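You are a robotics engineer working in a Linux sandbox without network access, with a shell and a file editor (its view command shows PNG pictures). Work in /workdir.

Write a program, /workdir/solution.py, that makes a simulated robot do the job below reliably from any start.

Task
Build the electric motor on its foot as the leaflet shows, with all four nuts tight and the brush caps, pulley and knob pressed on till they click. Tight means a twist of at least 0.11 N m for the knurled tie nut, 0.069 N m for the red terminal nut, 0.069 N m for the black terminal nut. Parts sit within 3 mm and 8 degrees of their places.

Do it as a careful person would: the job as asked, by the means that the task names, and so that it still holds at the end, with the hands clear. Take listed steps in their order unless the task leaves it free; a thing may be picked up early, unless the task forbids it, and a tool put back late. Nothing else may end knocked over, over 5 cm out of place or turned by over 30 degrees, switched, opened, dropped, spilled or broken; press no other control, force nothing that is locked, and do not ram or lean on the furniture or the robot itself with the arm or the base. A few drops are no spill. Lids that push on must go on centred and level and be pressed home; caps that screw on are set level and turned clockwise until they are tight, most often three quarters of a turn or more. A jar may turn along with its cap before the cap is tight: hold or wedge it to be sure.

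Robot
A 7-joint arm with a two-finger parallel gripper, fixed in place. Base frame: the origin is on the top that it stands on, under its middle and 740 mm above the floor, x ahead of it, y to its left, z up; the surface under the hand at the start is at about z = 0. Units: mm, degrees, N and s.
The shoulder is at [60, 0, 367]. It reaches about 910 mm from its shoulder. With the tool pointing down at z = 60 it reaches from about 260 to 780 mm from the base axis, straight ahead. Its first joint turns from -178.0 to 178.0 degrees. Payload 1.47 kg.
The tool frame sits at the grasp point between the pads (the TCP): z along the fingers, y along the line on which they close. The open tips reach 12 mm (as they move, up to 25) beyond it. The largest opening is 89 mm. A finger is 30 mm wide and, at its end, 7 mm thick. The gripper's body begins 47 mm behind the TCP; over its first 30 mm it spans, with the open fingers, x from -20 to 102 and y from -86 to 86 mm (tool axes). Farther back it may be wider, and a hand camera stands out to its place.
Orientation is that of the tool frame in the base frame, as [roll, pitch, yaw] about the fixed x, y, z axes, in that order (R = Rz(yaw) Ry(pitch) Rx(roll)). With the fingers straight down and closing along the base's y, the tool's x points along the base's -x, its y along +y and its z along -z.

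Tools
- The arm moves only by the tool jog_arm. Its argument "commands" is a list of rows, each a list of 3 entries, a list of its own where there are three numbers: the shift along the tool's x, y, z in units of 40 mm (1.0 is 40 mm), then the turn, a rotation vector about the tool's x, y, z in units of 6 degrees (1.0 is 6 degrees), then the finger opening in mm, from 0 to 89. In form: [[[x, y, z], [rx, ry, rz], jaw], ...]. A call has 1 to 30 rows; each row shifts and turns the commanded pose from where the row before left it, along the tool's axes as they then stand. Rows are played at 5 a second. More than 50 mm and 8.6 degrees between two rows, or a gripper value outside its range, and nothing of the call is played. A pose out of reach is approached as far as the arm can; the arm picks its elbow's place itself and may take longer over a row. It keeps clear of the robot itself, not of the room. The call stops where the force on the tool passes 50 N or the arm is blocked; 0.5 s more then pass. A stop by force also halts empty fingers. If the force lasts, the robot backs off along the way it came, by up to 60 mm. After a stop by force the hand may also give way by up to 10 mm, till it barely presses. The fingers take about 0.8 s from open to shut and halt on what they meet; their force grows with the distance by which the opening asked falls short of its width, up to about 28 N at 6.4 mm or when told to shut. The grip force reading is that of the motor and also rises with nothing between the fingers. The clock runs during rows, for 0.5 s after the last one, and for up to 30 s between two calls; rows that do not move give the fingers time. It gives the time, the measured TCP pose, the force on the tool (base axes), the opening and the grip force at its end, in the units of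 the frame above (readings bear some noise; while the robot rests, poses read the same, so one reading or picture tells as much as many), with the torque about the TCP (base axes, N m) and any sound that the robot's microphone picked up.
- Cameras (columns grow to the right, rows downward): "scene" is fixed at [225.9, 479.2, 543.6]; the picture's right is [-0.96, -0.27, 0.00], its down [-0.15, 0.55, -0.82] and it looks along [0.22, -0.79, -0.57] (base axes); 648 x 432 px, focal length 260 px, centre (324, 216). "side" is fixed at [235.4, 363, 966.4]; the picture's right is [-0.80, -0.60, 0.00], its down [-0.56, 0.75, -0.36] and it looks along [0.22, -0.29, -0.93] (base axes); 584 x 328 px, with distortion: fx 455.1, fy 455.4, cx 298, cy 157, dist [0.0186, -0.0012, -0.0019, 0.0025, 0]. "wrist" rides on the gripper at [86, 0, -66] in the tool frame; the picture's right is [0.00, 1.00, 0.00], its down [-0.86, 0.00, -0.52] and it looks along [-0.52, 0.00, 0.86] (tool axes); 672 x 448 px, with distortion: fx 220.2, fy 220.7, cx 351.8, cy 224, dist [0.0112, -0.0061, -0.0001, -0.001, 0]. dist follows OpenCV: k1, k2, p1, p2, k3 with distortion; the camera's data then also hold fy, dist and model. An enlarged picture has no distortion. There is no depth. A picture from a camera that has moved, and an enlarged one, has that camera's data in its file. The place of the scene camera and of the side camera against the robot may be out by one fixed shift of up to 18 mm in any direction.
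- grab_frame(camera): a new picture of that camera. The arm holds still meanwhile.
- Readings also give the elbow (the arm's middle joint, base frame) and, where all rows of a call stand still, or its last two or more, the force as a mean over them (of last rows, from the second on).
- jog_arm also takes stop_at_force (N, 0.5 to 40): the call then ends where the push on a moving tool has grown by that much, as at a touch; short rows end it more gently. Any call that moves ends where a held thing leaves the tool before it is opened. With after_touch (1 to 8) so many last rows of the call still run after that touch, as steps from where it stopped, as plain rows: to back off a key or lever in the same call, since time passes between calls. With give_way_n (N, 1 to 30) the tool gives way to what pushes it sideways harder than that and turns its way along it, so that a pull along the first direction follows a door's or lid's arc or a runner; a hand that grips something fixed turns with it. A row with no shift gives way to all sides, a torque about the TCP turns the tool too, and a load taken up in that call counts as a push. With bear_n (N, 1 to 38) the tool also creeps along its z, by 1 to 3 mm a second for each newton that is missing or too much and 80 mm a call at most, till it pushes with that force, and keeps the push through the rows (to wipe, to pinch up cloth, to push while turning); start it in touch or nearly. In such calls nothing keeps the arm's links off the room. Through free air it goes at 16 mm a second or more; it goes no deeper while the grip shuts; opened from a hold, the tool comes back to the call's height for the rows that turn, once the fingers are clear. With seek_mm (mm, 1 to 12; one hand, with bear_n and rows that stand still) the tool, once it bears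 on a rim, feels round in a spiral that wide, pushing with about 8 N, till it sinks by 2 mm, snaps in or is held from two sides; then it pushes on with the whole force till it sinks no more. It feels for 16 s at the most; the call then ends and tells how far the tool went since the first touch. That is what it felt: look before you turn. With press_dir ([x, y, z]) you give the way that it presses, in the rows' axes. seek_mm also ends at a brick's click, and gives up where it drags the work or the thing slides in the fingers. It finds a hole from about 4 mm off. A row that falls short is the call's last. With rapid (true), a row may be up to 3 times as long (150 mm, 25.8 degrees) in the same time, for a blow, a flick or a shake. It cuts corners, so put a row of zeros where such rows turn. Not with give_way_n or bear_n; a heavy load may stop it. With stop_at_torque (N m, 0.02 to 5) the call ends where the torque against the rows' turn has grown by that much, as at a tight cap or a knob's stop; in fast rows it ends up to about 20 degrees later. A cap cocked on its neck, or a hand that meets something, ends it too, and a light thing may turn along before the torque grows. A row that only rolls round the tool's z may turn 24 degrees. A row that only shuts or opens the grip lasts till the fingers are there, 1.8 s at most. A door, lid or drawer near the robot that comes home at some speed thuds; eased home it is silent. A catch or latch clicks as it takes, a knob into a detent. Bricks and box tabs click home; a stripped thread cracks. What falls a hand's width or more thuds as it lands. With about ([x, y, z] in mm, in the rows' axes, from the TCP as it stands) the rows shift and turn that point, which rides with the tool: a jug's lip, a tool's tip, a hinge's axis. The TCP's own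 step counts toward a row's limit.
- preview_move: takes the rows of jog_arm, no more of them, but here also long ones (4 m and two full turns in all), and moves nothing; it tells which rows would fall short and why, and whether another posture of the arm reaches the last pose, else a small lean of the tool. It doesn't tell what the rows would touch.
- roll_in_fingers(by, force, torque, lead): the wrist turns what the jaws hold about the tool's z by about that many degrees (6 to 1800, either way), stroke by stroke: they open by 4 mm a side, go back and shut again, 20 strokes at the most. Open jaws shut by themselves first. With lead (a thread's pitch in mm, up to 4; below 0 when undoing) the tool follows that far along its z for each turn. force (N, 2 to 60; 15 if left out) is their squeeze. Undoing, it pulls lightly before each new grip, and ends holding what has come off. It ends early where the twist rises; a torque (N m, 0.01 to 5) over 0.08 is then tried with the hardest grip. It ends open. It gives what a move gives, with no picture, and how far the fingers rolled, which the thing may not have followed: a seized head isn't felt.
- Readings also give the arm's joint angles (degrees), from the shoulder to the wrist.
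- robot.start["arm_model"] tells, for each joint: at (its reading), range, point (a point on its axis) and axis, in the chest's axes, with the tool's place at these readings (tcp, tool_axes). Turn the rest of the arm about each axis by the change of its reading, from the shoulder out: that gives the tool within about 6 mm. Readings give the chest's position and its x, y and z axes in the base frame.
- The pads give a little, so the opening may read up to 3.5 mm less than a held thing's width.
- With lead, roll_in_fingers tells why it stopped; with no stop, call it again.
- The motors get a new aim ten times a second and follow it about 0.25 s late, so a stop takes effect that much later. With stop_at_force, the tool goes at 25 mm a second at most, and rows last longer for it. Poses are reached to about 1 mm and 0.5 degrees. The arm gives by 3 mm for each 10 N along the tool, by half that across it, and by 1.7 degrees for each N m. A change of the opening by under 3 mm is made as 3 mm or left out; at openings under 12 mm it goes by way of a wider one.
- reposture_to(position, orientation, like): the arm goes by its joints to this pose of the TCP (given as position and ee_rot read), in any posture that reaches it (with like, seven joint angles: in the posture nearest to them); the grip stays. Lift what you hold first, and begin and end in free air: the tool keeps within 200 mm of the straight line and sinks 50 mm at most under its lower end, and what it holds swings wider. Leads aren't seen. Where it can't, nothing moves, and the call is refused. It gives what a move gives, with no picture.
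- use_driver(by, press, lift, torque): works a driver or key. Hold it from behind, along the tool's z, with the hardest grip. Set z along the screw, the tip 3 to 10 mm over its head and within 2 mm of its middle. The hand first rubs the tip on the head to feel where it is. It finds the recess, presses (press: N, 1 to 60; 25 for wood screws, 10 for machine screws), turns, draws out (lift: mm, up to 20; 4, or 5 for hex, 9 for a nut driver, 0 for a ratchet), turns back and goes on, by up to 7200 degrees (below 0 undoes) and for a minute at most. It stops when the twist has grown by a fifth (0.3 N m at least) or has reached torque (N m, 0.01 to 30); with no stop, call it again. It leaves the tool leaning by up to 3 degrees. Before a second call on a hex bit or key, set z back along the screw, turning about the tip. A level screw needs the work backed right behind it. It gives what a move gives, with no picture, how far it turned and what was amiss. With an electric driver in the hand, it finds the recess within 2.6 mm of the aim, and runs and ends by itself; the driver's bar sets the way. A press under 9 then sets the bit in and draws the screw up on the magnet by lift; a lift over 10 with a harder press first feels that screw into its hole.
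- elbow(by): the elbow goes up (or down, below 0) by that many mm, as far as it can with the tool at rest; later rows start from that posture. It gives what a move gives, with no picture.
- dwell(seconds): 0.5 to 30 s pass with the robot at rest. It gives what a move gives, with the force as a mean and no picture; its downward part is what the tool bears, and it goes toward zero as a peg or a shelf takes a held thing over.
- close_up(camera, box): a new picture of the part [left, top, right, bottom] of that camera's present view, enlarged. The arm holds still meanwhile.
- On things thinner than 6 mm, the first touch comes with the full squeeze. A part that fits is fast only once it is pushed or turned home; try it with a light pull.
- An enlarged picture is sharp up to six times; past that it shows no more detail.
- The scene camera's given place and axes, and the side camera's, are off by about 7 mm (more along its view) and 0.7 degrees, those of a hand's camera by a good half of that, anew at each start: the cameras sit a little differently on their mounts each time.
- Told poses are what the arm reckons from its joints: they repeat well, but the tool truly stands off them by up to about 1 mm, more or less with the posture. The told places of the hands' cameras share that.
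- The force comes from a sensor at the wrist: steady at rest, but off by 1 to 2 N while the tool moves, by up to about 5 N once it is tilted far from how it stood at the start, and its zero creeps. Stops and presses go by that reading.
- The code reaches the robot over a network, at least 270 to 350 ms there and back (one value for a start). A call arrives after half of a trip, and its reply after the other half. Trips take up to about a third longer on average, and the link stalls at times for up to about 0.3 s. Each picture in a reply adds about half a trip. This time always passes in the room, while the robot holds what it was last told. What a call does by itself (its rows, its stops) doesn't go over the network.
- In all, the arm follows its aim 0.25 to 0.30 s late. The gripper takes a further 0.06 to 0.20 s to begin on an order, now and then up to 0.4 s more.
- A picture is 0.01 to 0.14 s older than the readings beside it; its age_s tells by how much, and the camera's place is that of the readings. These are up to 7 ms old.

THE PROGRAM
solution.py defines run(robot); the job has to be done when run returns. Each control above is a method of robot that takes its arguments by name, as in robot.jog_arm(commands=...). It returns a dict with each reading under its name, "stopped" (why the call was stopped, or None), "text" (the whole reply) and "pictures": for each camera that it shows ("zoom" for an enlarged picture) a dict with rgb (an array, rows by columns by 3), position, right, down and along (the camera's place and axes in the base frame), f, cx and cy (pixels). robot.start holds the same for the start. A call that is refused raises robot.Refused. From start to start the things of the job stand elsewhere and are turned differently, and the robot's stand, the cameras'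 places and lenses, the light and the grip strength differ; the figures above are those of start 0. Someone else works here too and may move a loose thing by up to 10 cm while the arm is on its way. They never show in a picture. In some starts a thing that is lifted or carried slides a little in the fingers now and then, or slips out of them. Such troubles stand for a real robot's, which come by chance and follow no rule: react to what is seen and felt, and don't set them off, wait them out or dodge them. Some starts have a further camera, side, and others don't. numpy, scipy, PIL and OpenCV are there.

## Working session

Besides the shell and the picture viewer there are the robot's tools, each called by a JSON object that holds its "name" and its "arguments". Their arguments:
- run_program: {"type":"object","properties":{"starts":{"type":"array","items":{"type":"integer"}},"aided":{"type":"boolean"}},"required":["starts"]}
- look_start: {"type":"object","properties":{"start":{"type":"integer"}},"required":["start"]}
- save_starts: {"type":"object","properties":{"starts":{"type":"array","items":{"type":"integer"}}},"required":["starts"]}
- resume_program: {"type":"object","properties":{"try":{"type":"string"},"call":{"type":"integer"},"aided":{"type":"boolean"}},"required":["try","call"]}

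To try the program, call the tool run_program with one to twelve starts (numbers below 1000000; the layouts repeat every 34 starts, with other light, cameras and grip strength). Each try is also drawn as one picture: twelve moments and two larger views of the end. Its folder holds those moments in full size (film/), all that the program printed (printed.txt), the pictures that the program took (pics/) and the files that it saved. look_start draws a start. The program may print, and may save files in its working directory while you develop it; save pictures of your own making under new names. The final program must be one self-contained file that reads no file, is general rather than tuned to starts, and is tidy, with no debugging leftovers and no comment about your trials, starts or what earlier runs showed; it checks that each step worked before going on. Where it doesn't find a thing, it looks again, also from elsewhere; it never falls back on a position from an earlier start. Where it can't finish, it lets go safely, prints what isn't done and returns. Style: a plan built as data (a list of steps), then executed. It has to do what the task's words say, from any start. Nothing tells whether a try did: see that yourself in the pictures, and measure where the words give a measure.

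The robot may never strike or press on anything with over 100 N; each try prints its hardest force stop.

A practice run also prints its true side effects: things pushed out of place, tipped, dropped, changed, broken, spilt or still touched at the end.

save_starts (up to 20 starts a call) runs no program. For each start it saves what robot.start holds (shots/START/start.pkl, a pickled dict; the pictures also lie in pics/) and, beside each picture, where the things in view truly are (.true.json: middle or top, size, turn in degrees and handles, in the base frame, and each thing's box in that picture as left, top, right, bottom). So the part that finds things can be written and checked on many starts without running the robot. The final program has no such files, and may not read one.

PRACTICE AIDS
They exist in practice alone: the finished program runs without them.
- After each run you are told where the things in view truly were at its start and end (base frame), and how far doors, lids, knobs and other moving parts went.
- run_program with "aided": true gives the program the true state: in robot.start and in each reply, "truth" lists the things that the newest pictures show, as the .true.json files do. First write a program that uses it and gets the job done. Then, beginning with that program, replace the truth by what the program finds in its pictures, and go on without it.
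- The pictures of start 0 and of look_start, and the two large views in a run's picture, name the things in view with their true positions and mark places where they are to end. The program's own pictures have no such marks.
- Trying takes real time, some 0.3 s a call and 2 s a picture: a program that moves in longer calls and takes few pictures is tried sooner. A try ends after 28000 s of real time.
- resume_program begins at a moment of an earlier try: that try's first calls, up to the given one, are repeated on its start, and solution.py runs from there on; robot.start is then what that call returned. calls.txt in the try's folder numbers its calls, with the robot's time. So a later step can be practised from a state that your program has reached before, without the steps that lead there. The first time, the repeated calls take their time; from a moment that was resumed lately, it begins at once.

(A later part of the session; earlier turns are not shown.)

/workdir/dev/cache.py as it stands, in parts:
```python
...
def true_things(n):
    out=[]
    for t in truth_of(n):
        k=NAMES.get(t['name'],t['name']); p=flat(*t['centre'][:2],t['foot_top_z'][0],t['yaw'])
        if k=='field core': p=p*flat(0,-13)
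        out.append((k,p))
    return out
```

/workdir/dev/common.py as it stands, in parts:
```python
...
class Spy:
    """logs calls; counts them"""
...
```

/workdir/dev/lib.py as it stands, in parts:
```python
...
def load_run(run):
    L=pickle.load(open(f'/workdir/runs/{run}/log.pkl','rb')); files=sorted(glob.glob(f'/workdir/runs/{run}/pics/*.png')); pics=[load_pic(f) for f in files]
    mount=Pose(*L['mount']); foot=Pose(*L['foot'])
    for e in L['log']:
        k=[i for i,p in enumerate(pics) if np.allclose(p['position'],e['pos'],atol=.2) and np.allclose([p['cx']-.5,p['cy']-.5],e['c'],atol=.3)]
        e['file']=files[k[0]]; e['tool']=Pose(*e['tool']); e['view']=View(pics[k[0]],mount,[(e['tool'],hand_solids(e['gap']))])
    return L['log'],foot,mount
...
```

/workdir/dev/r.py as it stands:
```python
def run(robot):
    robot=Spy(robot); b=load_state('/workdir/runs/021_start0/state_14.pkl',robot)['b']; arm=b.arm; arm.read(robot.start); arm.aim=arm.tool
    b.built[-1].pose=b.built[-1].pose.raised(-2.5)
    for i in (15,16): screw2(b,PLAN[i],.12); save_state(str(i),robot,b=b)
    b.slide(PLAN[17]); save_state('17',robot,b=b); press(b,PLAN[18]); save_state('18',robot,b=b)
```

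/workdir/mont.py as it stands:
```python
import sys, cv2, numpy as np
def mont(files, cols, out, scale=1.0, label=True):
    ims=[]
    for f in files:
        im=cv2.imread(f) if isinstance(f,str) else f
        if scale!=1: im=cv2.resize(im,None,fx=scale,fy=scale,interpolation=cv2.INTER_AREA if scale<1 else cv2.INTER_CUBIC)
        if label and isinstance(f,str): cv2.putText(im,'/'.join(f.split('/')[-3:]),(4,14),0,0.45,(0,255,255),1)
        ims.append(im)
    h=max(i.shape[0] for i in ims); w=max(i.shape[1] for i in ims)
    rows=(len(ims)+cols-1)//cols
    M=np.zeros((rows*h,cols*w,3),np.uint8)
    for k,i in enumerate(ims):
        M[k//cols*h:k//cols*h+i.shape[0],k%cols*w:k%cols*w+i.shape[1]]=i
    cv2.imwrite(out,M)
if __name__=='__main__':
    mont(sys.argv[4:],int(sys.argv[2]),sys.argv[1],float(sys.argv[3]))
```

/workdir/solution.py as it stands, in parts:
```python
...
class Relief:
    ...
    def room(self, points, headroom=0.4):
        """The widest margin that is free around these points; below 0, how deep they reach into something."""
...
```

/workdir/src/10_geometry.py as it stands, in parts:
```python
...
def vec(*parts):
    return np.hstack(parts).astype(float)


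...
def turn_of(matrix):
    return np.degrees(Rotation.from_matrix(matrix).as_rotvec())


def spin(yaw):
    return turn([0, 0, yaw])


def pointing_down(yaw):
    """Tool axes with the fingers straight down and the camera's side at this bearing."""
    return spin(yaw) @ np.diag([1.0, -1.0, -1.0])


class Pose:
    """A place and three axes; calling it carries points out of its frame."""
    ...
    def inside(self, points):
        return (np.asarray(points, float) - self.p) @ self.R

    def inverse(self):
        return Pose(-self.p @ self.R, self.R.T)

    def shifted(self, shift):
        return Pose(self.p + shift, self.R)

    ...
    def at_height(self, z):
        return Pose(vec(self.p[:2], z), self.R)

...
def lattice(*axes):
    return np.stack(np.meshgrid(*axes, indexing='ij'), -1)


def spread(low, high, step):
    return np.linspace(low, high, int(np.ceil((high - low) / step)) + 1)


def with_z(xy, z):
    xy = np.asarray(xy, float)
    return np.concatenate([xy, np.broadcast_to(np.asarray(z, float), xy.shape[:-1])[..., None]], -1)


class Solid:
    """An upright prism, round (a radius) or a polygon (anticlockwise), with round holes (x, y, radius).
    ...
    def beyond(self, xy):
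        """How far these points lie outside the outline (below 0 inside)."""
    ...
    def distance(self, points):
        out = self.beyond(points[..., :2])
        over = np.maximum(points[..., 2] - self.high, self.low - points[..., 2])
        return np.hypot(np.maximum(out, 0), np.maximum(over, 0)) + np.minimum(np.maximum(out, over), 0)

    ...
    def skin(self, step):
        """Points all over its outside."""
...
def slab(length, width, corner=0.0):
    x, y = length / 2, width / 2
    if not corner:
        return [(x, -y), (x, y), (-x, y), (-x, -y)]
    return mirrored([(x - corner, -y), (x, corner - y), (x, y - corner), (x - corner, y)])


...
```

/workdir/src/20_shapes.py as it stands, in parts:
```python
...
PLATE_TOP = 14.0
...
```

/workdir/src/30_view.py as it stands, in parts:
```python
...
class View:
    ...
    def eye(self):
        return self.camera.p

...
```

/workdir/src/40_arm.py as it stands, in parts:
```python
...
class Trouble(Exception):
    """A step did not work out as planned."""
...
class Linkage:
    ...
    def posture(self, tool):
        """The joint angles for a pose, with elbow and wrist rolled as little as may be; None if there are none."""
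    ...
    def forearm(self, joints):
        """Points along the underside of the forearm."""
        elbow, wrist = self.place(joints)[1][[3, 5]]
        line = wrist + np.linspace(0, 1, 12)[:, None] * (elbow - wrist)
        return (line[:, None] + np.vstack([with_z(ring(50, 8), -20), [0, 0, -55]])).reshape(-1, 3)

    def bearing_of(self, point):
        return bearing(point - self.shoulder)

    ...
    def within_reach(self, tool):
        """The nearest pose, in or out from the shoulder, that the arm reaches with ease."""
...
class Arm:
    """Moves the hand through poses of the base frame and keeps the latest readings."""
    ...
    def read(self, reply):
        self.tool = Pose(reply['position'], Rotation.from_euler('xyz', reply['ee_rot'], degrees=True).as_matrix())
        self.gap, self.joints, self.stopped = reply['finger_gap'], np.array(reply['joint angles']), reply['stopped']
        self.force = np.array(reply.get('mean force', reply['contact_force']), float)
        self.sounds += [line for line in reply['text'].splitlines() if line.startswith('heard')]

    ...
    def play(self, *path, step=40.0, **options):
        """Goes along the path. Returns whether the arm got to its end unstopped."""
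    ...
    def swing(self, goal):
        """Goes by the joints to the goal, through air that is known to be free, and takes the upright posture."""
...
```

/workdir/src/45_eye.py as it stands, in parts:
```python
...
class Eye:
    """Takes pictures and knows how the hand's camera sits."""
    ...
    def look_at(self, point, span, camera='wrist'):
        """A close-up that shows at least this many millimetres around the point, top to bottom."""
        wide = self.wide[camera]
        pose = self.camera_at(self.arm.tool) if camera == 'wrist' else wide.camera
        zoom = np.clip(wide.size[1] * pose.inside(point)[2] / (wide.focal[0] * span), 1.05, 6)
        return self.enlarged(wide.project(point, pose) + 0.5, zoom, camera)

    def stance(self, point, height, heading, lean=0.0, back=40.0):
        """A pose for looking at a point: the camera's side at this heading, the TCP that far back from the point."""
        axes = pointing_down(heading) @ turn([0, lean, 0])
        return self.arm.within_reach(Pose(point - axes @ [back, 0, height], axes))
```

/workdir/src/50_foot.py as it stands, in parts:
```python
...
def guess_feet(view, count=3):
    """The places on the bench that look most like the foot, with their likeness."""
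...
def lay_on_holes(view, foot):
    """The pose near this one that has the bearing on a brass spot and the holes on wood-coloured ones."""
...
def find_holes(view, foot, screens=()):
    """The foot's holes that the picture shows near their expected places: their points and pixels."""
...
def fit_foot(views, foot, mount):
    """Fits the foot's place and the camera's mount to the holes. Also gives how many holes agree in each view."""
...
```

```bash
cd /workdir && cat dev/lib.py dev/cache.py dev/common.py dev/e1.py dev/e3.py dev/e4.py dev/e5.py build.sh
```

```text
import glob, pickle, sys, os
sys.path.insert(0,'/workdir')
for _f in sorted(glob.glob('/workdir/src/[0-8]*.py')): exec(compile(open(_f).read(),_f,'exec'))
from mont import mont
def overlay(view, items, up=1, color=(0,255,0), crop=None):
    im=cv2.resize(view.rgb,None,fx=up,fy=up,interpolation=cv2.INTER_CUBIC)[:,:,::-1].copy()
    for it in items:
        pose,solids=it[:2]
        pts,n=view.edges(solids,pose,1.0 if up*view.scale(pose.p)>4 else 2.0)
        for u in (view.project(pose(pts))+.5)*up-.5: cv2.circle(im,tuple(np.round(u*8).astype(int)),5,it[2] if len(it)>2 else color,-1,cv2.LINE_AA,3)
    if crop is not None:
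        u=((view.project(crop[0])+.5)*up).astype(int); h=crop[1]; im=cv2.copyMakeBorder(im,h,h,h,h,0)[max(0,u[1]):max(0,u[1])+2*h,max(0,u[0]):max(0,u[0])+2*h]
    return im
def ortho(view,pose,half,res,step=5):
    gx=np.arange(-half[0],half[0]+1e-6,res); gy=np.arange(half[1],-half[1]-1e-6,-res); X,Y=np.meshgrid(gx,gy)
    im=view.sample(view.project(pose(np.stack([X,Y,0*X],-1))))[:,:,::-1].copy()
    if step:
      for x in np.arange(-(half[0]//step)*step,half[0],step):
        u=int(round((x+half[0])/res)); im[::4,u]=(0,255,255) if x else (0,0,255); cv2.putText(im,'%d'%x,(u+1,10),0,.35,(255,255,0),1)
      for y in np.arange(-(half[1]//step)*step,half[1],step):
        v=min(int(round((half[1]-y)/res)),im.shape[0]-1); im[v,::4]=(0,255,255) if y else (0,0,255); cv2.putText(im,'%d'%y,(1,v-1),0,.35,(255,255,0),1)
    return im
def shape_fit(views, make, x0, reaches=(1.5,1,.6,.4,.3), sig=None, step=.6):
    """make(x)->(pose,solids). numeric fit of any parameters by distance to re-sampled edges"""
    x=np.array(x0,float); x0=x.copy()
    for reach in reaches:
        pose,solids=make(x); obs=[]
        for v in views:
            pts,n=v.edges(solids,pose,step)
            if not len(pts): continue
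            px=v.project(pose(pts)); sc=v.scale(pose.p); off,st=v.find_edges(px,n,max(1.5,reach*sc)); 
            J=[]
            for i in range(len(x)):
                y=x.copy(); y[i]+=.002; p2,s2=make(y); eye=p2.inside(v.eye)
                q=np.vstack([e[0] for s in s2 for e in s.edges(eye,step)])
                from scipy.spatial import cKDTree
                d,k=cKDTree(q).query(pts); j=((v.project(p2(q[k]))-px)*n).sum(1)/.002; j[d>.02]=0; J.append(j)
            obs.append((np.stack(J,1)/sc,off/sc,st))
        J=np.vstack([o[0] for o in obs]); r=np.hstack([o[1] for o in obs]); st=np.hstack([o[2] for o in obs]); m=np.zeros(len(x)); t=np.clip(st/.1,0,1)**2
        for _ in range(10):
            w=t/(1+((r-J@m)/(reach/3))**2)**1.5; m=np.linalg.solve(J.T@(J*w[:,None])+.05*np.eye(len(x)),J.T@(w*r))
        x+=m
    return x, np.median(np.abs(r-J@m))
np.set_printoptions(precision=2,suppress=True,linewidth=160)
import json
def load_pic(path):
    d=json.load(open(path[:-4]+'.json')); d=d.get('camera',d) if isinstance(d.get('camera'),dict) else d
    d['rgb']=cv2.imread(path)[:,:,::-1].copy(); return d
def load_run(run):
    L=pickle.load(open(f'/workdir/runs/{run}/log.pkl','rb')); files=sorted(glob.glob(f'/workdir/runs/{run}/pics/*.png')); pics=[load_pic(f) for f in files]
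    mount=Pose(*L['mount']); foot=Pose(*L['foot'])
    for e in L['log']:
        k=[i for i,p in enumerate(pics) if np.allclose(p['position'],e['pos'],atol=.2) and np.allclose([p['cx']-.5,p['cy']-.5],e['c'],atol=.3)]
        e['file']=files[k[0]]; e['tool']=Pose(*e['tool']); e['view']=View(pics[k[0]],mount,[(e['tool'],hand_solids(e['gap']))])
    return L['log'],foot,mount
def truth_of(n):
    th={}
    for f in glob.glob(f'/workdir/shots/{n%34}/pics/*.true.json'):
        for t in json.load(open(f))['things']: th[(t['name'],tuple(t['centre']))]=t
    return list(th.values())
class FakeRobot:
    def __init__(s,n): s.start=pickle.load(open(f'/workdir/shots/{n}/start.pkl','rb'))
exec(open('/workdir/dev/lib.py').read())
RUNS=['009_start0','009_start3']+['010_start%d'%n for n in (1,6,16,17,20,22,27,30)]
NAMES={'motor armature':'armature','copper switch wheel':'switch wheel','knurled tie nut':'tie nut','teal motor pulley':'pulley','cream switch knob':'switch knob','red terminal nut':'red nut','black terminal nut':'black nut'}
def true_things(n):
    out=[]
    for t in truth_of(n):
        k=NAMES.get(t['name'],t['name']); p=flat(*t['centre'][:2],t['foot_top_z'][0],t['yaw'])
        if k=='field core': p=p*flat(0,-13)
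        out.append((k,p))
    return out
import pickle, os, time, json, glob
np.set_printoptions(precision=2,suppress=True,linewidth=200)
class Spy:
    """logs calls; counts them"""
    Refused=None
    def __init__(s,robot,n=0): s.r=robot; s.start=robot.start; s.Refused=robot.Refused; s.n=n; s.log=open('calls_full.txt','w')
    def __getattr__(s,name):
        f=getattr(s.r,name)
        def g(**k):
            r=f(**k); s.n+=1
            s.log.write('#%d %s %s\n'%(s.n,name,{a:(b if a!='commands' else len(b)) for a,b in k.items()}))
            if 'position' in r: s.log.write('   '+' | '.join(l for l in r['text'].split('\n') if not l.startswith('chest') and not l.startswith('truth'))[:900]+'\n')
            s.log.flush(); return r
        return g
def save_state(name,spy,**objs):
    class P(pickle.Pickler):
        def persistent_id(s,o):
            if o is spy: return 'robot'
            if isinstance(o,type) and o.__module__==Pose.__module__: return 'cls:'+o.__name__
    with open(f'state_{name}.pkl','wb') as f: P(f).dump(dict(objs,n=spy.n))
    print('STATE',name,'call',spy.n)
def load_state(path,spy):
    class U(pickle.Unpickler):
        def persistent_load(s,p): return spy if p=='robot' else globals()[p[4:]]
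    d=U(open(path,'rb')).load(); spy.n=d['n']; return d
def note(tag,view,items=()):
    im=view.rgb[:,:,::-1].copy()
    for it in items:
        pts,n=view.edges(it[1],it[0],1.0)
        for u in view.project(it[0](pts)): cv2.circle(im,tuple(np.round(u*8).astype(int)),7,it[2] if len(it)>2 else (0,255,0),-1,cv2.LINE_AA,3)
    note.n=getattr(note,'n',0)+1; os.makedirs('o',exist_ok=True); cv2.imwrite('o/%03d_%s.jpg'%(note.n,tag.replace(' ','_')),im)
import pickle, os, time
SKY=330.
def run(robot):
    arm=Arm(robot); eye=Eye(robot,arm); log=[]
    def keep(tag,v):
        log.append(dict(tag=tag,tool=(arm.tool.p,arm.tool.R),gap=arm.gap,q=arm.joints,pos=v.told.p,c=v.centre,f=v.focal)); return v
    t=time.process_time()
    guesses=sorted([(l,name,p) for name in eye.wide for l,p in guess_feet(eye.wide[name],2)],key=lambda g:-g[0])
    for l,name,g in guesses:
        v=eye.look_at(g([0,0,14]),200,name); g=lay_on_holes(v,g); n=len(find_holes(v,g)[0]); print(name,round(l,2),g.p.round(),round(g.yaw),n)
        if n>=15: break
    foot=g
    arm.play([arm.tool.at_height(SKY)])
    out=arm.bearing_of(foot); top=foot([0,0,14])
    side=np.sign(arm.twist_of(arm.tool)) if abs(arm.joints[6])<90 else -np.sign(arm.joints[6])
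    views=[]
    for h,tw,lean in ((SKY-14,100,0),(150,100,0),(170,50,20),(150,0,0),(170,-50,-20),(150,-100,0)):
        ok=arm.glide(eye.stance(top,h,out+side*tw,lean,0 if h>200 else -20))
        v=keep('foot',eye.look_at(top,150)); 
        if not views: foot=lay_on_holes(v,foot,22,9)
        elif len(views)==1: foot=lay_on_holes(v,foot,8,2)
        views.append(v)
        foot,eye.mount,n=fit_foot(views,foot,eye.mount)
        if not ok or n<40: print('CAL',h,tw,ok,n,arm.text[:200])
    print('z %.2f'%foot.p[2])
    arm.play([arm.tool.at_height(SKY)],step=48)
    for x,y,tiles in ((0,100,1),(0,240,0),(-230,240,0),(-190,80,1),(-230,-130,0),(0,-130,0),(230,-130,0),(190,80,1),(230,240,0)):
        p=foot([x,y,SKY]); tw=np.clip(wrap(foot.yaw+90-arm.bearing_of(Pose(p))),-110,110)
        R=pointing_down(arm.bearing_of(Pose(p))+tw)
        ok=arm.glide(arm.within_reach(Pose(p-R@[92,0,0],R)))
        if not ok: print('short',x,y,arm.text[:150])
        keep('wide',eye.frame())
        if tiles:
            for u in (245,457):
                for w in (75,210): keep('tile',eye.enlarged(np.array([u,w]),3))
    pickle.dump(dict(log=log,foot=(foot.p,foot.R),mount=(eye.mount.p,eye.mount.R)),open('log.pkl','wb'))
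class Thing:
    def __init__(self,kind,pose): self.kind,self.pose=kind,pose
    @property
    def solids(self): return SHAPES[self.kind]
NAMES={'motor armature':'armature','copper switch wheel':'switch wheel','knurled tie nut':'tie nut','teal motor pulley':'pulley','cream switch knob':'switch knob','red terminal nut':'red nut','black terminal nut':'black nut'}
def things_from_truth(n):
    th={}
    for f in glob.glob(f'/workdir/shots/{n%34}/pics/*.true.json'):
        for t in json.load(open(f))['things']: th[(t['name'],tuple(t['centre']))]=t
    out=[]
    for t in th.values():
        k=NAMES.get(t['name'],t['name']); p=flat(*t['centre'][:2],t['foot_top_z'][0],t['yaw'])
        if k=='field core': p=p*flat(0,-13)
        out.append(Thing(k,p))
    return out
def hand_on(kind,heading,lean,aside=0):
    g=GRIPS[kind]; s,c=np.sin(np.radians(abs(lean))),np.cos(np.radians(lean)); side=1 if lean>=0 else -1
    z=max(g.floor,g.tips-16*s); d=np.clip((g.tips+2.5-z)*c/max(s,1e-6),4.5,max(16*c,4.5))
    R=pointing_down(heading)@turn([0,lean,0]); out=spin(heading)[:,0]
    return Pose(-side*d*out+aside*out+z*UP-R@[-side*16,0,tip_reach(g.width)],R)
def P(w,g): return hand_points(round(w+g),round(w))
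class B:
    def __init__(s,robot,arm,eye,foot,things):
        s.robot,s.arm,s.eye,s.foot,s.things,s.built=robot,arm,eye,foot,things,[]
        s.ground=np.zeros(Relief.SIZE,np.float32)
        for y in range(165,300): s.ground[640-340:640+90,520+y]=min(265,(y-160)*2)
    def relief(s,without=None):
        return Relief(s.foot,s.ground,[(s.foot,FOOT),(Pose(),STAND)]+[(t.pose,t.solids) for t in s.things+s.built if t is not without])
    def screens(s,without=None):
        return [(s.foot,FOOT)]+[(t.pose,t.solids) for t in s.things+s.built if t is not without and np.linalg.norm(t.pose.p-without.pose.p)<150]
    def cost(s,rel,tool,pts):
        tw=abs(s.arm.twist_of(tool)); sl=min(s.arm.slack(tool),s.arm.slack(tool.raised(30)))
        if tw>160 or sl<0: return 1e3
        r=rel.room(tool(pts))
        return {12:0,6:1,3:4,1.5:12,0:40}.get(r,100-r)+max(0,tw-100)/10+tw/200+max(0,15-sl)/3
    def travel(s,rel,goal,body,jaw=None):
        ok=s.arm.play(plan_route(s.arm,rel,goal,body),step=45,jaw=jaw,rest=1); s.arm.raise_elbow()
        if not ok: print('TRAVEL SHORT',s.arm.tool.p-goal.p,s.arm.stopped)
    def seats(s,step):
        g=GRIPS[step.part]; yaws=range(0,360,10) if g.closing is None else (0,) if step.part=='field core' else (0,180)
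        return [s.foot*flat(*step.at,step.seat+(4.5 if step.part=='carbon brush' else 0),y) for y in yaws]
    def placing(s,rel,step,held):
        pts=P(GRIPS[step.part].width,7)
        return min([(s.cost(rel,seat*held.inverse(),pts),i,seat) for i,seat in enumerate(s.seats(step))])
    def grasp(s,rel,thing,step):
        g=GRIPS[thing.kind]; best=(1e9,); pts=P(g.width,14)
        for lean in (0,10,-10,20,-20,28,-28,36):
            if best[0]<abs(lean)*.5+3: break
            for aside in ((0,) if thing.kind!='carbon brush' or lean else (8,-8)):
                pc=None
                for h in (range(0,360,10) if g.closing is None else (g.closing-90,g.closing+90)):
                    hand=hand_on(thing.kind,h,lean,aside); c=s.cost(rel,thing.pose*hand,pts)+abs(lean)*.5
                    if c<best[0]:
                        if pc is None or g.closing is not None: pc=s.placing(rel,step,hand.inverse())[0]
                        if c+pc<best[0]: best=(c+pc,hand,h,lean,aside,pc)
        print('  grasp cost %.1f heading %d lean %d aside %d placecost %.1f'%(best[0],*best[2:]))
        return best[1]
    def fit(s,thing,tag,freedom,reaches,axes=np.eye(3)):
        size=max(np.ptp(np.vstack([q.corners for q in thing.solids]),axis=0).max(),max(q.high for q in thing.solids))
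        v=s.eye.look_at(thing.pose([0,0,max(q.high for q in thing.solids)/2]),size*1.2+22)
        f=fit_edges([v],thing.solids,thing.pose,freedom,reaches,axes,s.screens(thing))
        print('  fit %s support %.2f n %d moved'%(tag,f.support,f.seen),(f.pose.p-thing.pose.p)@axes,turn_of(f.pose.R@thing.pose.R.T)@axes)
        note(thing.kind+'_'+tag,v,[(f.pose,thing.solids)]); return f
    def pick(s,thing,step):
        arm=s.arm; g=GRIPS[thing.kind]; rel=s.relief(thing); hand=s.grasp(rel,thing,step); top=max(q.high for q in thing.solids)
        up=max(35,top-g.floor+8); yaw=0 if g.closing is None else 5
        s.travel(s.relief(),arm.within_reach((thing.pose*hand).raised(up)),P(g.width,14),jaw=g.width+14)
        thing.pose=s.fit(thing,'hover',[3,3,0,0,0,yaw],(3,2,1.2,.7,.45)).pose
        tool=thing.pose*hand
        arm.play([tool.raised(min(up,top-g.floor+6))],rest=1); ok=arm.play([tool],step=5,rest=1,stop_at_force=6); print('  down',ok,arm.tool.p-tool.p,arm.force)
        arm.settle(tool,.6)
        arm.set_jaw(max(0,g.width-7)); print('  gap',arm.gap,arm.force)
        thing.pose=s.fit(thing,'closed',[1,1,0,0,0,yaw],(1.5,1,.6,.4),axes=spin(heading_of(arm.tool))).pose
        s.held=arm.tool.inverse()*thing.pose; print('  held',s.held.p,'nominal',hand.inverse().p)
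        arm.play([arm.aim.raised(15)],step=8); arm.play([arm.within_reach(arm.aim.raised(15))],rest=2); print('  lifted',arm.gap,arm.force)
        thing.pose=arm.tool*s.held; s.fit(thing,'lifted',[2,.5,2,0,3,0],(1.5,1,.6,.4),axes=arm.tool.R)
        return rel
    def bring(s,thing,step,rel):
        arm=s.arm; g=GRIPS[thing.kind]; seat=s.placing(rel,step,s.held)[2]; tool=seat*s.held.inverse(); rise=step.entry-s.foot.inside(seat.p)[2]
        if thing.kind in('armature','field coil'): rise=35
        body=np.vstack([P(g.width,1)]+[s.held(q.skin(3)) for q in thing.solids])
        s.travel(rel,tool.raised(rise+14),body); arm.play([tool.raised(rise+4)],step=5,rest=1); arm.settle(tool.raised(rise+4))
        thing.pose=arm.tool*s.held; s.fit(thing,'above',[2,.5,2,0,3,0],(1.5,1,.6,.4),axes=arm.tool.R)
        v=s.eye.look_at(s.foot([*step.at,step.entry-10]),110); note('target',v,[(s.foot,FOOT)]+[(t.pose,t.solids,(255,255,0)) for t in s.built[-3:]])
        Ph,U=find_holes(v,s.foot,[(t.pose,t.solids) for t in s.built+[thing]]); 
        if len(Ph): d=s.foot.inside(v.on_level(U,s.foot(Ph)[0,2]))-Ph; print('  holes',len(Ph),np.median(d,0)[:2],d.std(0)[:2])
        return tool,seat
    def where(s,tag=''):
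        p=s.foot.inverse()*s.arm.tool*s.held; t=[l for l in s.arm.text.split('\n') if 'sound' in l.lower() or 'heard' in l.lower()]
        print('   ',tag,'part at',p.p,'F',s.arm.force@s.foot.R,'T',s.arm.torque,'gap',s.arm.gap,extra(s.arm.text)); return p.p
    def lower(s,goal,step,force,tag=''):
        ok=s.arm.play([goal],step=step,rest=2,stop_at_force=force); s.where(tag); return ok
    def release(s,thing,seat,up):
        arm=s.arm; arm.set_jaw(GRIPS[thing.kind].width+7); arm.play([arm.aim.raised(up)],step=15,rest=1)
        s.things.remove(thing); thing.pose=seat; s.built.append(thing)
    def take(s,step):
        print(step); return min([t for t in s.things if t.kind==step.part],key=lambda t:abs(np.hypot(*t.pose.p[:2])-480))
    def slide(s,step):
        t=s.take(step); rel=s.pick(t,step); tool,seat=s.bring(t,step,rel); rise=step.entry-s.foot.inside(seat.p)[2]
        ok=s.lower(tool.raised(rise+2),4,5,'near') and s.lower(tool.raised(rise-5),1,5,'enter')
        if ok and t.kind=='brush plate': ok=s.lower(tool.raised(17),4,6,'rods') and s.lower(tool.raised(10),1,5,'on rods')
        if ok and t.kind=='field core' or ok and rise>10: ok=s.lower(tool.raised(3),4,8,'slide')
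        if not ok: raise SystemError('stuck')
        s.lower(tool.raised(-2 if t.kind!='carbon brush' else 0),1,4,'seat')
        s.release(t,s.foot*flat(*step.at,step.seat,seat.yaw-s.foot.yaw),max(35,rise+10) if t.kind!='armature' else 60); s.fit(t,'placed',[1,1,1,0,0,0],(1.5,1,.6,.4),axes=s.foot.R)

def extra(text):
    known=('time','position','ee_rot','contact_force','ft_torque','finger_gap','gripper_force','joint','elbow','chest','mean force')
    return [l.replace('the force on the tool changed by as much as was asked; the commanded pose now lies on the row\'s line, as far along as the tool got','FORCE') for l in text.split('\n') if not l.startswith(known)]
def sweep(s,rel,step):
    g=GRIPS[step.part]; best=(-1e9,); centre=s.foot*flat(*step.at,step.seat); out=s.arm.bearing_of(centre); tw=np.arange(135,-136,-5)
    for aside in (0,8,-8):
        hands=[Pose(centre.p)*hand_on(step.part,out+t,0,aside) for t in tw]
        room=np.array([rel.room(h(P(g.width,6))) for h in hands])
        for margin in (3,1.5):
            lab,n=ndimage.label(room>=margin)
            for k in range(1,n+1):
                idx=np.flatnonzero(lab==k); 
                if len(idx)>37: m=np.clip(27,idx[0]+18,idx[-1]-18); idx=np.arange(m-18,m+19)
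                score=min(len(idx),20)*(1 if margin==3 else .6)*(1 if aside==0 else .6)+len(idx)*.01
                if score>best[0]: best=(score,[hands[i] for i in idx],aside,margin)
        print('  aside',aside,''.join('%x'%int(max(r,0)) for r in room))
    print('  sweep',(len(best[1])-1)*5,best[2:]); return best[1]
def screw(s,step,tq):
    arm=s.arm; g=GRIPS[step.part]; t=s.take(step); rel=s.pick(t,step); tool,seat=s.bring(t,step,rel); rise=step.entry-step.seat
    s.lower(tool.raised(rise+1),4,5,'near'); s.lower(tool.raised(-1),.8,3,'enter')
    hands=sweep(s,rel,step); arm.set_jaw(g.width+6); arm.play([arm.aim.raised(30)],rest=1); s.fit(type(t)(t.kind,seat.raised(4)),'resting',[1,1,3,0,0,0],(2,1.5,1,.6,.4),axes=s.foot.R) if 0 else None
    s.travel(rel,hands[0].raised(20),P(g.width,6)); arm.play([hands[0]],step=5,rest=1); tight=0; total=0
    for i in range(45):
        arm.set_jaw(0); ok=arm.play(hands[1:][1::2] if not tight else hands[1:],stop_at_torque=tq); a=wrap(heading_of(hands[0])-heading_of(arm.tool)+90)%360-90; total+=a
        if arm.stopped or i%5==0: print('   stroke',i,round(a),round(total),arm.torque,arm.force,s.foot.inside(arm.tool.p)-s.foot.inside(hands[0].p),extra(arm.text))
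        tight=tight+1 if arm.stopped else 0
        arm.set_jaw(g.width+6)
        if tight==2: break
        k=int(np.clip(round(a/5),0,len(hands)-1)); arm.play(hands[:k+1][::-1][1::2]+hands[:1],rest=1)
    s.release(t,s.foot*flat(*step.at,step.seat),35); s.fit(t,'placed',[1,1,1,0,0,0],(1.5,1,.6,.4),axes=s.foot.R)
def press(s,step):
    arm=s.arm; t=s.take(step); rel=s.pick(t,step); tool,seat=s.bring(t,step,rel); rise=step.entry-step.seat
    s.lower(tool.raised(rise+1),4,5,'near'); s.lower(tool.raised(-1),1,3,'enter'); arm.set_jaw(0); a=arm.aim
    for i in range(12):
        r=s.robot.jog_arm(commands=[[(arm.tool.R.T@[0,0,-1/40]).tolist(),[0,0,0],0]]+[[[0,0,0],[0,0,0],0]]*2); arm.read(r); z=s.where('push')
        if arm.force[2]>30: break
    arm.aim=arm.tool.raised(-arm.force[2]*.3); arm.play([arm.tool],step=3,rest=1)
    s.release(t,s.foot*flat(*step.at,step.seat),35); s.fit(t,'placed',[1,1,2,0,0,0],(2,1.5,1,.6,.4),axes=s.foot.R)
def finish_press(s,step,t,tool):
    arm=s.arm; rise=step.entry-step.seat
    s.lower(tool.raised(-1),1,3,'enter'); arm.set_jaw(0)
    for k in range(3):
        if s.where()[2]<step.seat+2: break
        arm.play([],rest=3,bear_n=4,seek_mm=2)
    for f in (8,12,16,20,25,30):
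        arm.play([],rest=8,bear_n=f); s.where('bear %d'%f)
        if 'snap' in arm.text or 'click' in arm.text: break
    arm.play([],rest=8,bear_n=1); s.where('eased')
    s.release(t,s.foot*flat(*step.at,step.seat),35); s.fit(t,'placed',[1,1,2,0,0,0],(2,1.5,1,.6,.4),axes=s.foot.R)
def press(s,step):
    arm=s.arm; t=s.take(step); rel=s.pick(t,step); tool,seat=s.bring(t,step,rel); finish_press(s,step,t,tool)
def screw2(s,step,tq):
    arm=s.arm; g=GRIPS[step.part]; t=s.take(step); rel=s.pick(t,step); tool,seat=s.bring(t,step,rel); rise=step.entry-step.seat
    s.lower(tool.raised(-1),.8,3,'enter'); z=s.where()[2]
    hands=sweep(s,rel,step); arm.set_jaw(g.width+6); arm.play([arm.aim.raised(30)],rest=1); s.fit(type(t)(t.kind,seat.raised(z-step.seat)),'resting',[1,1,3,5,5,0],(2,1.5,1,.6,.4),axes=s.foot.R)
    s.travel(rel,hands[0].raised(20),P(g.width,6)); arm.play([hands[0]],step=5,rest=1); tight=0; total=0
    for i in range(45):
        arm.set_jaw(0); ok=arm.play(hands[1:][1::2] if not tight else hands[1:],stop_at_torque=tq); a=wrap(heading_of(hands[0])-heading_of(arm.tool)+90)%360-90; total+=a
        if arm.stopped or i%5==0: print('   stroke',i,round(a),round(total),arm.torque,arm.force,s.foot.inside(arm.tool.p)-s.foot.inside(hands[0].p),[e[:50] for e in extra(arm.text)])
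        tight=tight+1 if arm.stopped else 0
        arm.set_jaw(g.width+6)
        if tight==2: break
        k=int(np.clip(round(a/5),0,len(hands)-1)); arm.play(hands[:k+1][::-1][1::2]+hands[:1],rest=1)
    s.hands=hands
    s.release(t,s.foot*flat(*step.at,step.seat),35); s.fit(t,'placed',[1,1,1,0,0,0],(1.5,1,.6,.4),axes=s.foot.R)
#!/bin/bash
# usage: build.sh [extra files appended instead of src/9*]
cd /workdir
if [ $# -eq 0 ]; then files="src/[0-9]*.py"; else files="src/[0-8]*.py $*"; fi
python3 - $files <<'P'
import sys
open('/workdir/solution.py','w').write('\n\n'.join(open(f).read().strip('\n')+'\n' for f in sys.argv[1:]))
P
python3 -m py_compile solution.py && wc -l solution.py
```

View /workdir/start0/pics/000_side.png

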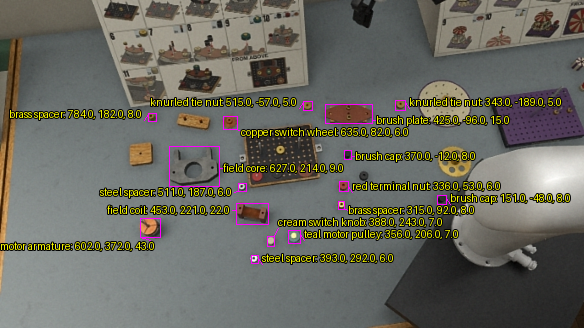

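View /workdir/start0/pics/000_scene.png

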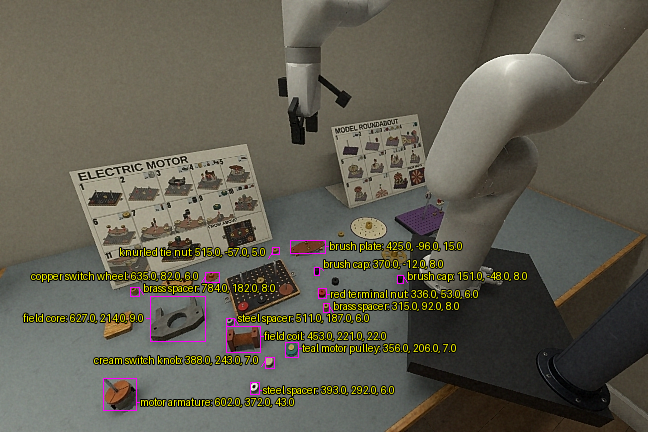

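```bash
cd /workdir && cat dev/st1.py dev/t2.py | head -40; ls runs; python3 - <<'E'
exec(open('/workdir/dev/cache.py').read())
log,foot,mount=load_run('010_start1')
print([(e['tag'],np.round(e['view'].focal[0]),e['view'].size) for e in log])
print(foot.p,foot.yaw,mount.p,turn_of(mount.R))
mont_files=[e['file'] for e in log if e['tag']=='wide']
import subprocess
subprocess.run(['python3','mont.py','v/w.jpg','3','0.8']+mont_files)
for n in (0,1,6,20): print(n,[(k,np.round(p.p)) for k,p in true_things(n)])
E
```

```text
exec(open('/workdir/dev/lib.py').read())
import json
for n in range(34):
    s=pickle.load(open(f'shots/{n}/start.pkl','rb'))
    th={}
    for f in glob.glob(f'shots/{n}/pics/*.true.json'):
        for t in json.load(open(f))['things']: th[(t['name'],tuple(t['centre']))]=t
    L=list(th.values())
    best=[]
    for i,a in enumerate(L):
        for b in L[:i]:
            if max(a['size'][:2])<40 and max(b['size'][:2])<40:
                best.append(np.linalg.norm(np.array(a['centre'][:2])-b['centre'][:2])-a['size'][0]/2-b['size'][0]/2)
    r=sorted(round(np.hypot(*t['centre'][:2])) for t in L)
    print(n,len(L),s['position'],s['chest position'],'mingap %.0f'%min(best),r[:2],r[-2:],list(s['pictures']), np.round(s['joint angles']))
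exec(open('/workdir/dev/lib.py').read())
import time
for n in (1,6,16,17,20,22,27,30):
    log,foot,mount=load_run(f'010_start{n}')
    V=[e['view'] for e in log[:6]]
    foot=flat(*foot.p[:2]+[15,-12],0,foot.yaw+4) if n!=1 else flat(433,-153,0,0)
    t=time.time(); foot,m,k=fit_foot(V[:1],foot,Pose()); foot,m,k=fit_foot(V,foot,m); print(n,k,foot.p,round(foot.yaw,2),m.p,turn_of(m.R),round(time.time()-t,1))
    for v in V:
        v.camera=v.told*m; P,U=find_holes(v,foot); d=foot.inside(v.on_level(U,foot(P)[0,2]))-P; print('   ',d.mean(0)[:2],d.std(0)[:2],end='')
    print()
    L=pickle.load(open(f'runs/010_start{n}/log.pkl','rb')); L['foot']=(foot.p,foot.R); L['mount']=(m.p,m.R); pickle.dump(L,open(f'runs/010_start{n}/log.pkl','wb'))
003_start0
004_start1
005_start0
006_start0
007_start0
008_start0
009_start0
009_start3
010_start1
010_start16
010_start17
010_start20
010_start22
010_start27
010_start30
010_start6
011_start0
012_start0
013_start0
014_start0
015_start0
016_start0
017_start0
018_start0
019_start0
020_start0
021_start0
022_start0
[('foot', np.float64(1114.0), array([672, 448])), ('foot', np.float64(710.0), array([672, 448])), ('foot', np.float64(762.0), array([672, 448])), ('foot', np.float64(709.0), array([672, 448])), ('foot', np.float64(763.0), array([672, 448])), ('foot', np.float64(713.0), array([672, 448])), ('wide', np.float64(220.0), array([672, 448])), ('tile', np.float64(659.0), array([672, 448])), ('tile', np.float64(663.0), array([672, 448])), ('tile', np.float64(657.0), array([672, 448])), ('tile', np.float64(662.0), array([672, 448])), ('wide', np.float64(220.0), array([672, 448])), ('wide', np.float64(220.0), array([672, 448])), ('wide', np.float64(220.0), array([672, 448])), ('tile', np.float64(659.0), array([672, 448])), ('tile', np.float64(663.0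), array([672, 448])), ('tile', np.float64(657.0), array([672, 448])), ('tile', np.float64(662.0), array([672, 448])), ('wide', np.float64(220.0), array([672, 448])), ('wide', np.float64(220.0), array([672, 448])), ('wide', np.float64(220.0), array([672, 448])), ('wide', np.float64(220.0), array([672, 448])), ('tile', np.float64(659.0), array([672, 448])), ('tile', np.float64(663.0), array([672, 448])), ('tile', np.float64(657.0), array([672, 448])), ('tile', np.float64(662.0), array([672, 448])), ('wide', np.float64(220.0), array([672, 448]))]
[ 450.18 -153.35   -1.26] 0.08878748330293706 [ 6.06 -1.17  5.42] [-0.21  0.14  0.04]
0 [('steel spacer', array([511., 187.,   0.])), ('brass spacer', array([315.,  92.,   0.])), ('steel spacer', array([393., 292.,   0.])), ('brass spacer', array([784., 182.,   0.])), ('field core', array([618., 223.,   0.])), ('field coil', array([453., 221.,   0.])), ('armature', array([602., 372.,   0.])), ('brush plate', array([425., -96.,   9.])), ('switch wheel', array([635.,  82.,   0.])), ('tie nut', array([515., -57.,   0.])), ('tie nut', array([ 343., -189.,    0.])), ('brush cap', array([370., -12.,   0.])), ('brush cap', array([151., -48.,   0.])), ('pulley', array([356., 206.,   0.])), ('switch knob', array([388., 243.,   0.])), ('red nut', array([336.,  53.,   0.]))]
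1 [('steel spacer', array([ 585., -324.,    0.])), ('brass spacer', array([ 384., -284.,    0.])), ('steel spacer', array([171., -52.,   0.])), ('brass spacer', array([ 317., -285.,    0.])), ('field core', array([   0., -250.,    0.])), ('field coil', array([ 232., -297.,    0.])), ('armature', array([ 308., -223.,    0.])), ('brush plate', array([ 625., -123.,    9.])), ('carbon brush', array([ 201., -122.,    4.])), ('carbon brush', array([ 236., -107.,    4.])), ('switch wheel', array([460., -58.,   0.])), ('tie nut', array([397., -63.,   0.])), ('tie nut', array([ 622., -288.,    0.])), ('brush cap', array([ 709., -229.,    0.])), ('brush cap', array([ 723., -102.,    0.])), ('pulley', array([640.,  -6.,   0.]))]
6 [('steel spacer', array([631., 281.,   0.])), ('brass spacer', array([408., 220.,   0.])), ('steel spacer', array([374., 145.,   0.])), ('brass spacer', array([105., 352.,   0.])), ('field core', array([301., 261.,   0.])), ('field coil', array([174., 248.,   0.])), ('armature', array([391., 314., -11.])), ('brush plate', array([661., 376.,   9.])), ('carbon brush', array([309., 410.,   4.])), ('carbon brush', array([347., 409.,   4.])), ('switch wheel', array([478., 417.,   0.])), ('tie nut', array([445., 152.,   0.])), ('tie nut', array([709.,  63.,   0.])), ('brush cap', array([697., 479.,   0.])), ('brush cap', array([719., 435.,   0.])), ('pulley', array([774., 242.,   0.]))]
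20 [('steel spacer', array([  3., 475.,   0.])), ('brass spacer', array([200., 167.,   0.])), ('steel spacer', array([314., 223.,   0.])), ('brass spacer', array([454., 171.,   0.])), ('field core', array([220., 319.,   0.])), ('field coil', array([ 60., 253.,   0.])), ('armature', array([340., 419.,  -3.])), ('brush plate', array([544., 228.,   9.])), ('switch wheel', array([314., 423.,   0.])), ('tie nut', array([429.,  76.,   0.])), ('tie nut', array([538.,  50.,   0.])), ('brush cap', array([650., 377.,   0.])), ('brush cap', array([651., 435.,   0.])), ('pulley', array([323., 160.,   0.])), ('switch knob', array([245., 163.,   0.])), ('red nut', array([416., 161.,   0.]))]
```

View /workdir/v/w.jpg

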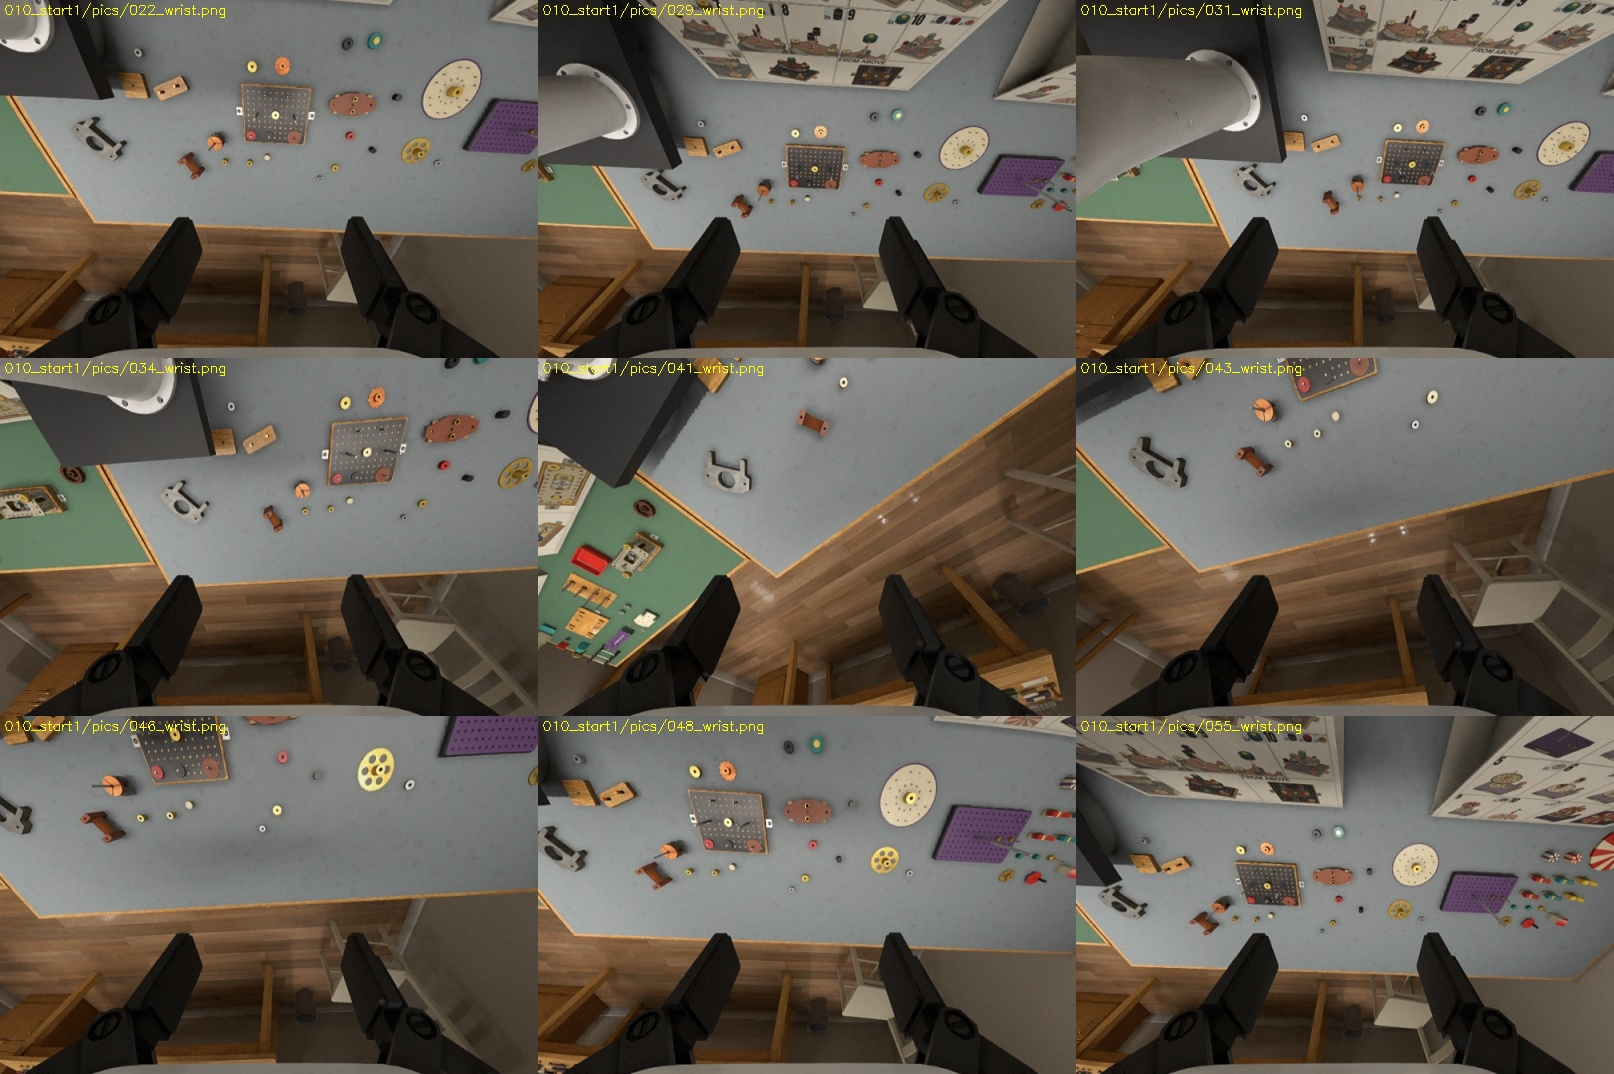

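```bash
cd /workdir && sed -i 's/return self.arm.within_reach(/return self.arm.linkage.within_reach(/' src/45_eye.py && cat > src/60_room.py <<'E'
# ---------------------------------------------------------------- room for the hand

SKY = 330.0
STAND = [Solid(slab(284, 354), 73, 102, (0, 45)), Solid(112, 0, 75), Solid(65, 100, 120, (60, 0)),
         Solid(55, 100, 300, (60, 0)), Solid(88, 290, 450, (60, 0)), Solid(55, 100, 900, (-113, 172))]


def disc(radius):
    span = np.arange(-np.floor(radius), radius + 0.01)
    return (np.linalg.norm(lattice(span, span), axis=-1) <= radius + 0.3).astype(np.uint8)


class Room:
    """How high things stand around the foot, millimetre by millimetre, and where the robot's stand is."""

    CORNER, SIZE, MARGINS = np.array([-640, -520]), (1280, 1040), (12, 6, 3, 1.5, 0)

    def __init__(self, foot, ground, bodies):
        """ground holds the heights of what has no model, bodies are (pose, solids) pairs."""
        self.foot = foot
        heights = ground.copy()
        for pose, solids in bodies:
            place = foot.inverse() * pose
            for solid in solids:
                if place.lean < 5:
                    cover = self.cover(place(with_z(solid.corners, solid.high)))
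                    np.maximum(heights, place.p[2] + solid.high, out=heights, where=cover)
                else:
                    points = place(solid.skin(0.7))
                    np.maximum.at(heights, self.cells(points), points[:, 2])
        self.levels = [cv2.dilate(heights, disc(margin)) for margin in self.MARGINS]

    @classmethod
    def cells(cls, points):
        return tuple(np.clip(np.round(points[:, :2] - cls.CORNER).astype(int), 0, np.array(cls.SIZE) - 1).T)

    @classmethod
    def cover(cls, outline):
        corners = ((outline[:, 1::-1] - cls.CORNER[::-1]) * 8).astype(np.int32)
        return cv2.fillPoly(np.zeros(cls.SIZE, np.uint8), [corners], 1, shift=3) > 0

    def around(self, points, headroom=0.4):
        """The widest margin that is free around these points; below 0, how deep they reach into something."""
        near = points[(np.abs(points[:, :2] - [0, 45]) < [185, 205]).all(1)]
        to_stand = min(solid.distance(near).min() for solid in STAND) if len(near) else np.inf
        points = self.foot.inside(points)
        cells, lowest = self.cells(points), points[:, 2] - headroom
        for margin, level in zip(self.MARGINS, self.levels):
            depth = max((level[cells] - lowest).max(), margin - to_stand)
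            if depth <= 0:
                return margin
        return -depth

    def along(self, poses, body, headroom=0.4):
        return min([self.around(pose(body), headroom) for pose in poses], default=self.MARGINS[0])


def way_up(linkage, room, pose, height, body):
    """Poses from this one up to the height: straight up where there is room, else drawing back along the fingers."""
    back, ways = pose.R[:2, 2] / min(pose.R[2, 2], -0.5), []
    rises = spread(0, max(height - pose.p[2], 0), 12)[1:]
    wanted = min(room.around(pose(body)), 3)
    for slant in (0, 1, 2):
        way = [linkage.within_reach(pose.shifted(vec(slant * back * np.clip(rise - 6, 0, 130), rise))) for rise in rises]
        ways.append((room.along(way, body), -slant, way))
        if ways[-1][0] >= wanted or np.linalg.norm(back) < 0.1:
            break
    return max(ways)[2]


def plan_route(arm, room, goal, body):
    """Poses up from the hand and down to the goal, no higher than it takes to swing the body's points across."""
    linkage, start, routes = arm.linkage, arm.aim, []
    lowest = max(start.p[2], goal.p[2])
    for height in spread(lowest, max(lowest, SKY + 40), 20):
        up = [start] + way_up(linkage, room, start, height, body)
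        down = way_up(linkage, room, goal, height, body)[::-1] + [goal]
        first, last = linkage.posture(up[-1]), linkage.posture(down[0])
        if first is None or last is None:
            continue
        postures = first + spread(0, 1, 2.5 / max(np.abs(last - first)[:-1].max(), 25))[:, None] * (last - first)
        margin = min(room.around(np.vstack([linkage.place(joints)[0](body), linkage.forearm(joints)]), 16)
                     for joints in postures)
        routes.append((margin, -height, up, down))
        if margin >= room.MARGINS[0]:
            break
    if not routes or max(routes)[0] < 0:
        raise Trouble('the way is blocked')
    return max(routes)[2:]
E
cat > src/70_survey.py <<'E'
# ---------------------------------------------------------------- looking the bench over

def locate_foot(arm, eye):
    """Finds the foot in the room's cameras, then measures it and the hand camera's mount from several sides."""
    guesses = [(likeness, name, pose) for name, view in eye.wide.items() for likeness, pose in guess_feet(view)]
    for _, name, guess in sorted(guesses, key=lambda guess: -guess[0]):
        view = eye.look_at(guess([0, 0, PLATE_TOP]), 200, name)
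        foot = lay_on_holes(view, guess)
        if len(find_holes(view, foot)[0]) >= 15:
            break
    else:
        raise Trouble('the foot is not to be seen')
    arm.play(arm.linkage.within_reach(arm.tool.at_height(max(arm.tool.p[2], SKY + 50))))
    views = []
    for height, twist, lean in ((SKY, 100, 0), (150, 100, 0), (170, 50, 20), (150, 0, 0), (170, -50, -20), (150, -100, 0)):
        top = foot([0, 0, PLATE_TOP])
        arm.swing(eye.stance(top, height, arm.linkage.bearing_of(top) + twist, lean, -20 if views else 0))
        views.append(eye.look_at(top, 170))
        if len(views) == 1:
            foot, eye.mount, _ = fit_foot(views, foot, eye.mount)
    foot, eye.mount, counts = fit_foot(views, foot, eye.mount)
    return foot, counts


def overhead(linkage, point):
    """A pose high over a point of the bench, clear of the robot's shoulder."""
    heading = linkage.bearing_of(point)
    radius = max(np.linalg.norm((point - linkage.shoulder)[:2]), 230)
    return linkage.within_reach(Pose(linkage.shoulder + radius * spin(heading)[:, 0], pointing_down(heading)).at_height(SKY))


def survey_points(foot):
    rows = lattice(spread(-330, 330, 165), spread(-230, 265, 165))
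    rows[1::2] = rows[1::2, ::-1].copy()
    points = foot(with_z(rows.reshape(-1, 2), 0))
    return points[STAND[0].beyond(points[:, :2]) > -50]
E
cat > dev/s1.py <<'E'
def run(robot):
    robot=Spy(robot); arm=Arm(robot); eye=Eye(robot,arm); log=[]
    old=eye.view_of; tag=['foot']
    def view_of(p,c):
        v=old(p,c)
        if c=='wrist': log.append(dict(tag=tag[0],tool=(arm.tool.p,arm.tool.R),gap=arm.gap,q=arm.joints,pos=v.told.p,c=v.centre,f=v.focal))
        return v
    eye.view_of=view_of
    foot,counts=locate_foot(arm,eye); print(counts,foot.p.round(),round(foot.yaw),eye.mount.p)
    arm.play(arm.linkage.within_reach(arm.tool.at_height(SKY))); tag[0]='tile'; worst=0
    for p in survey_points(foot):
        g=overhead(arm.linkage,p)
        try: arm.swing(g)
        except Trouble as e: print(p.round(),e); continue
        worst=max(worst,np.abs(arm.joints-arm.linkage.posture(g)).max())
        eye.look_at(p,260)
    print('worst',worst)
    pickle.dump(dict(log=log,foot=(foot.p,foot.R),mount=(eye.mount.p,eye.mount.R)),open('log.pkl','wb'))
E
./build.sh dev/common.py dev/s1.py
```

```text
978 solution.py
```

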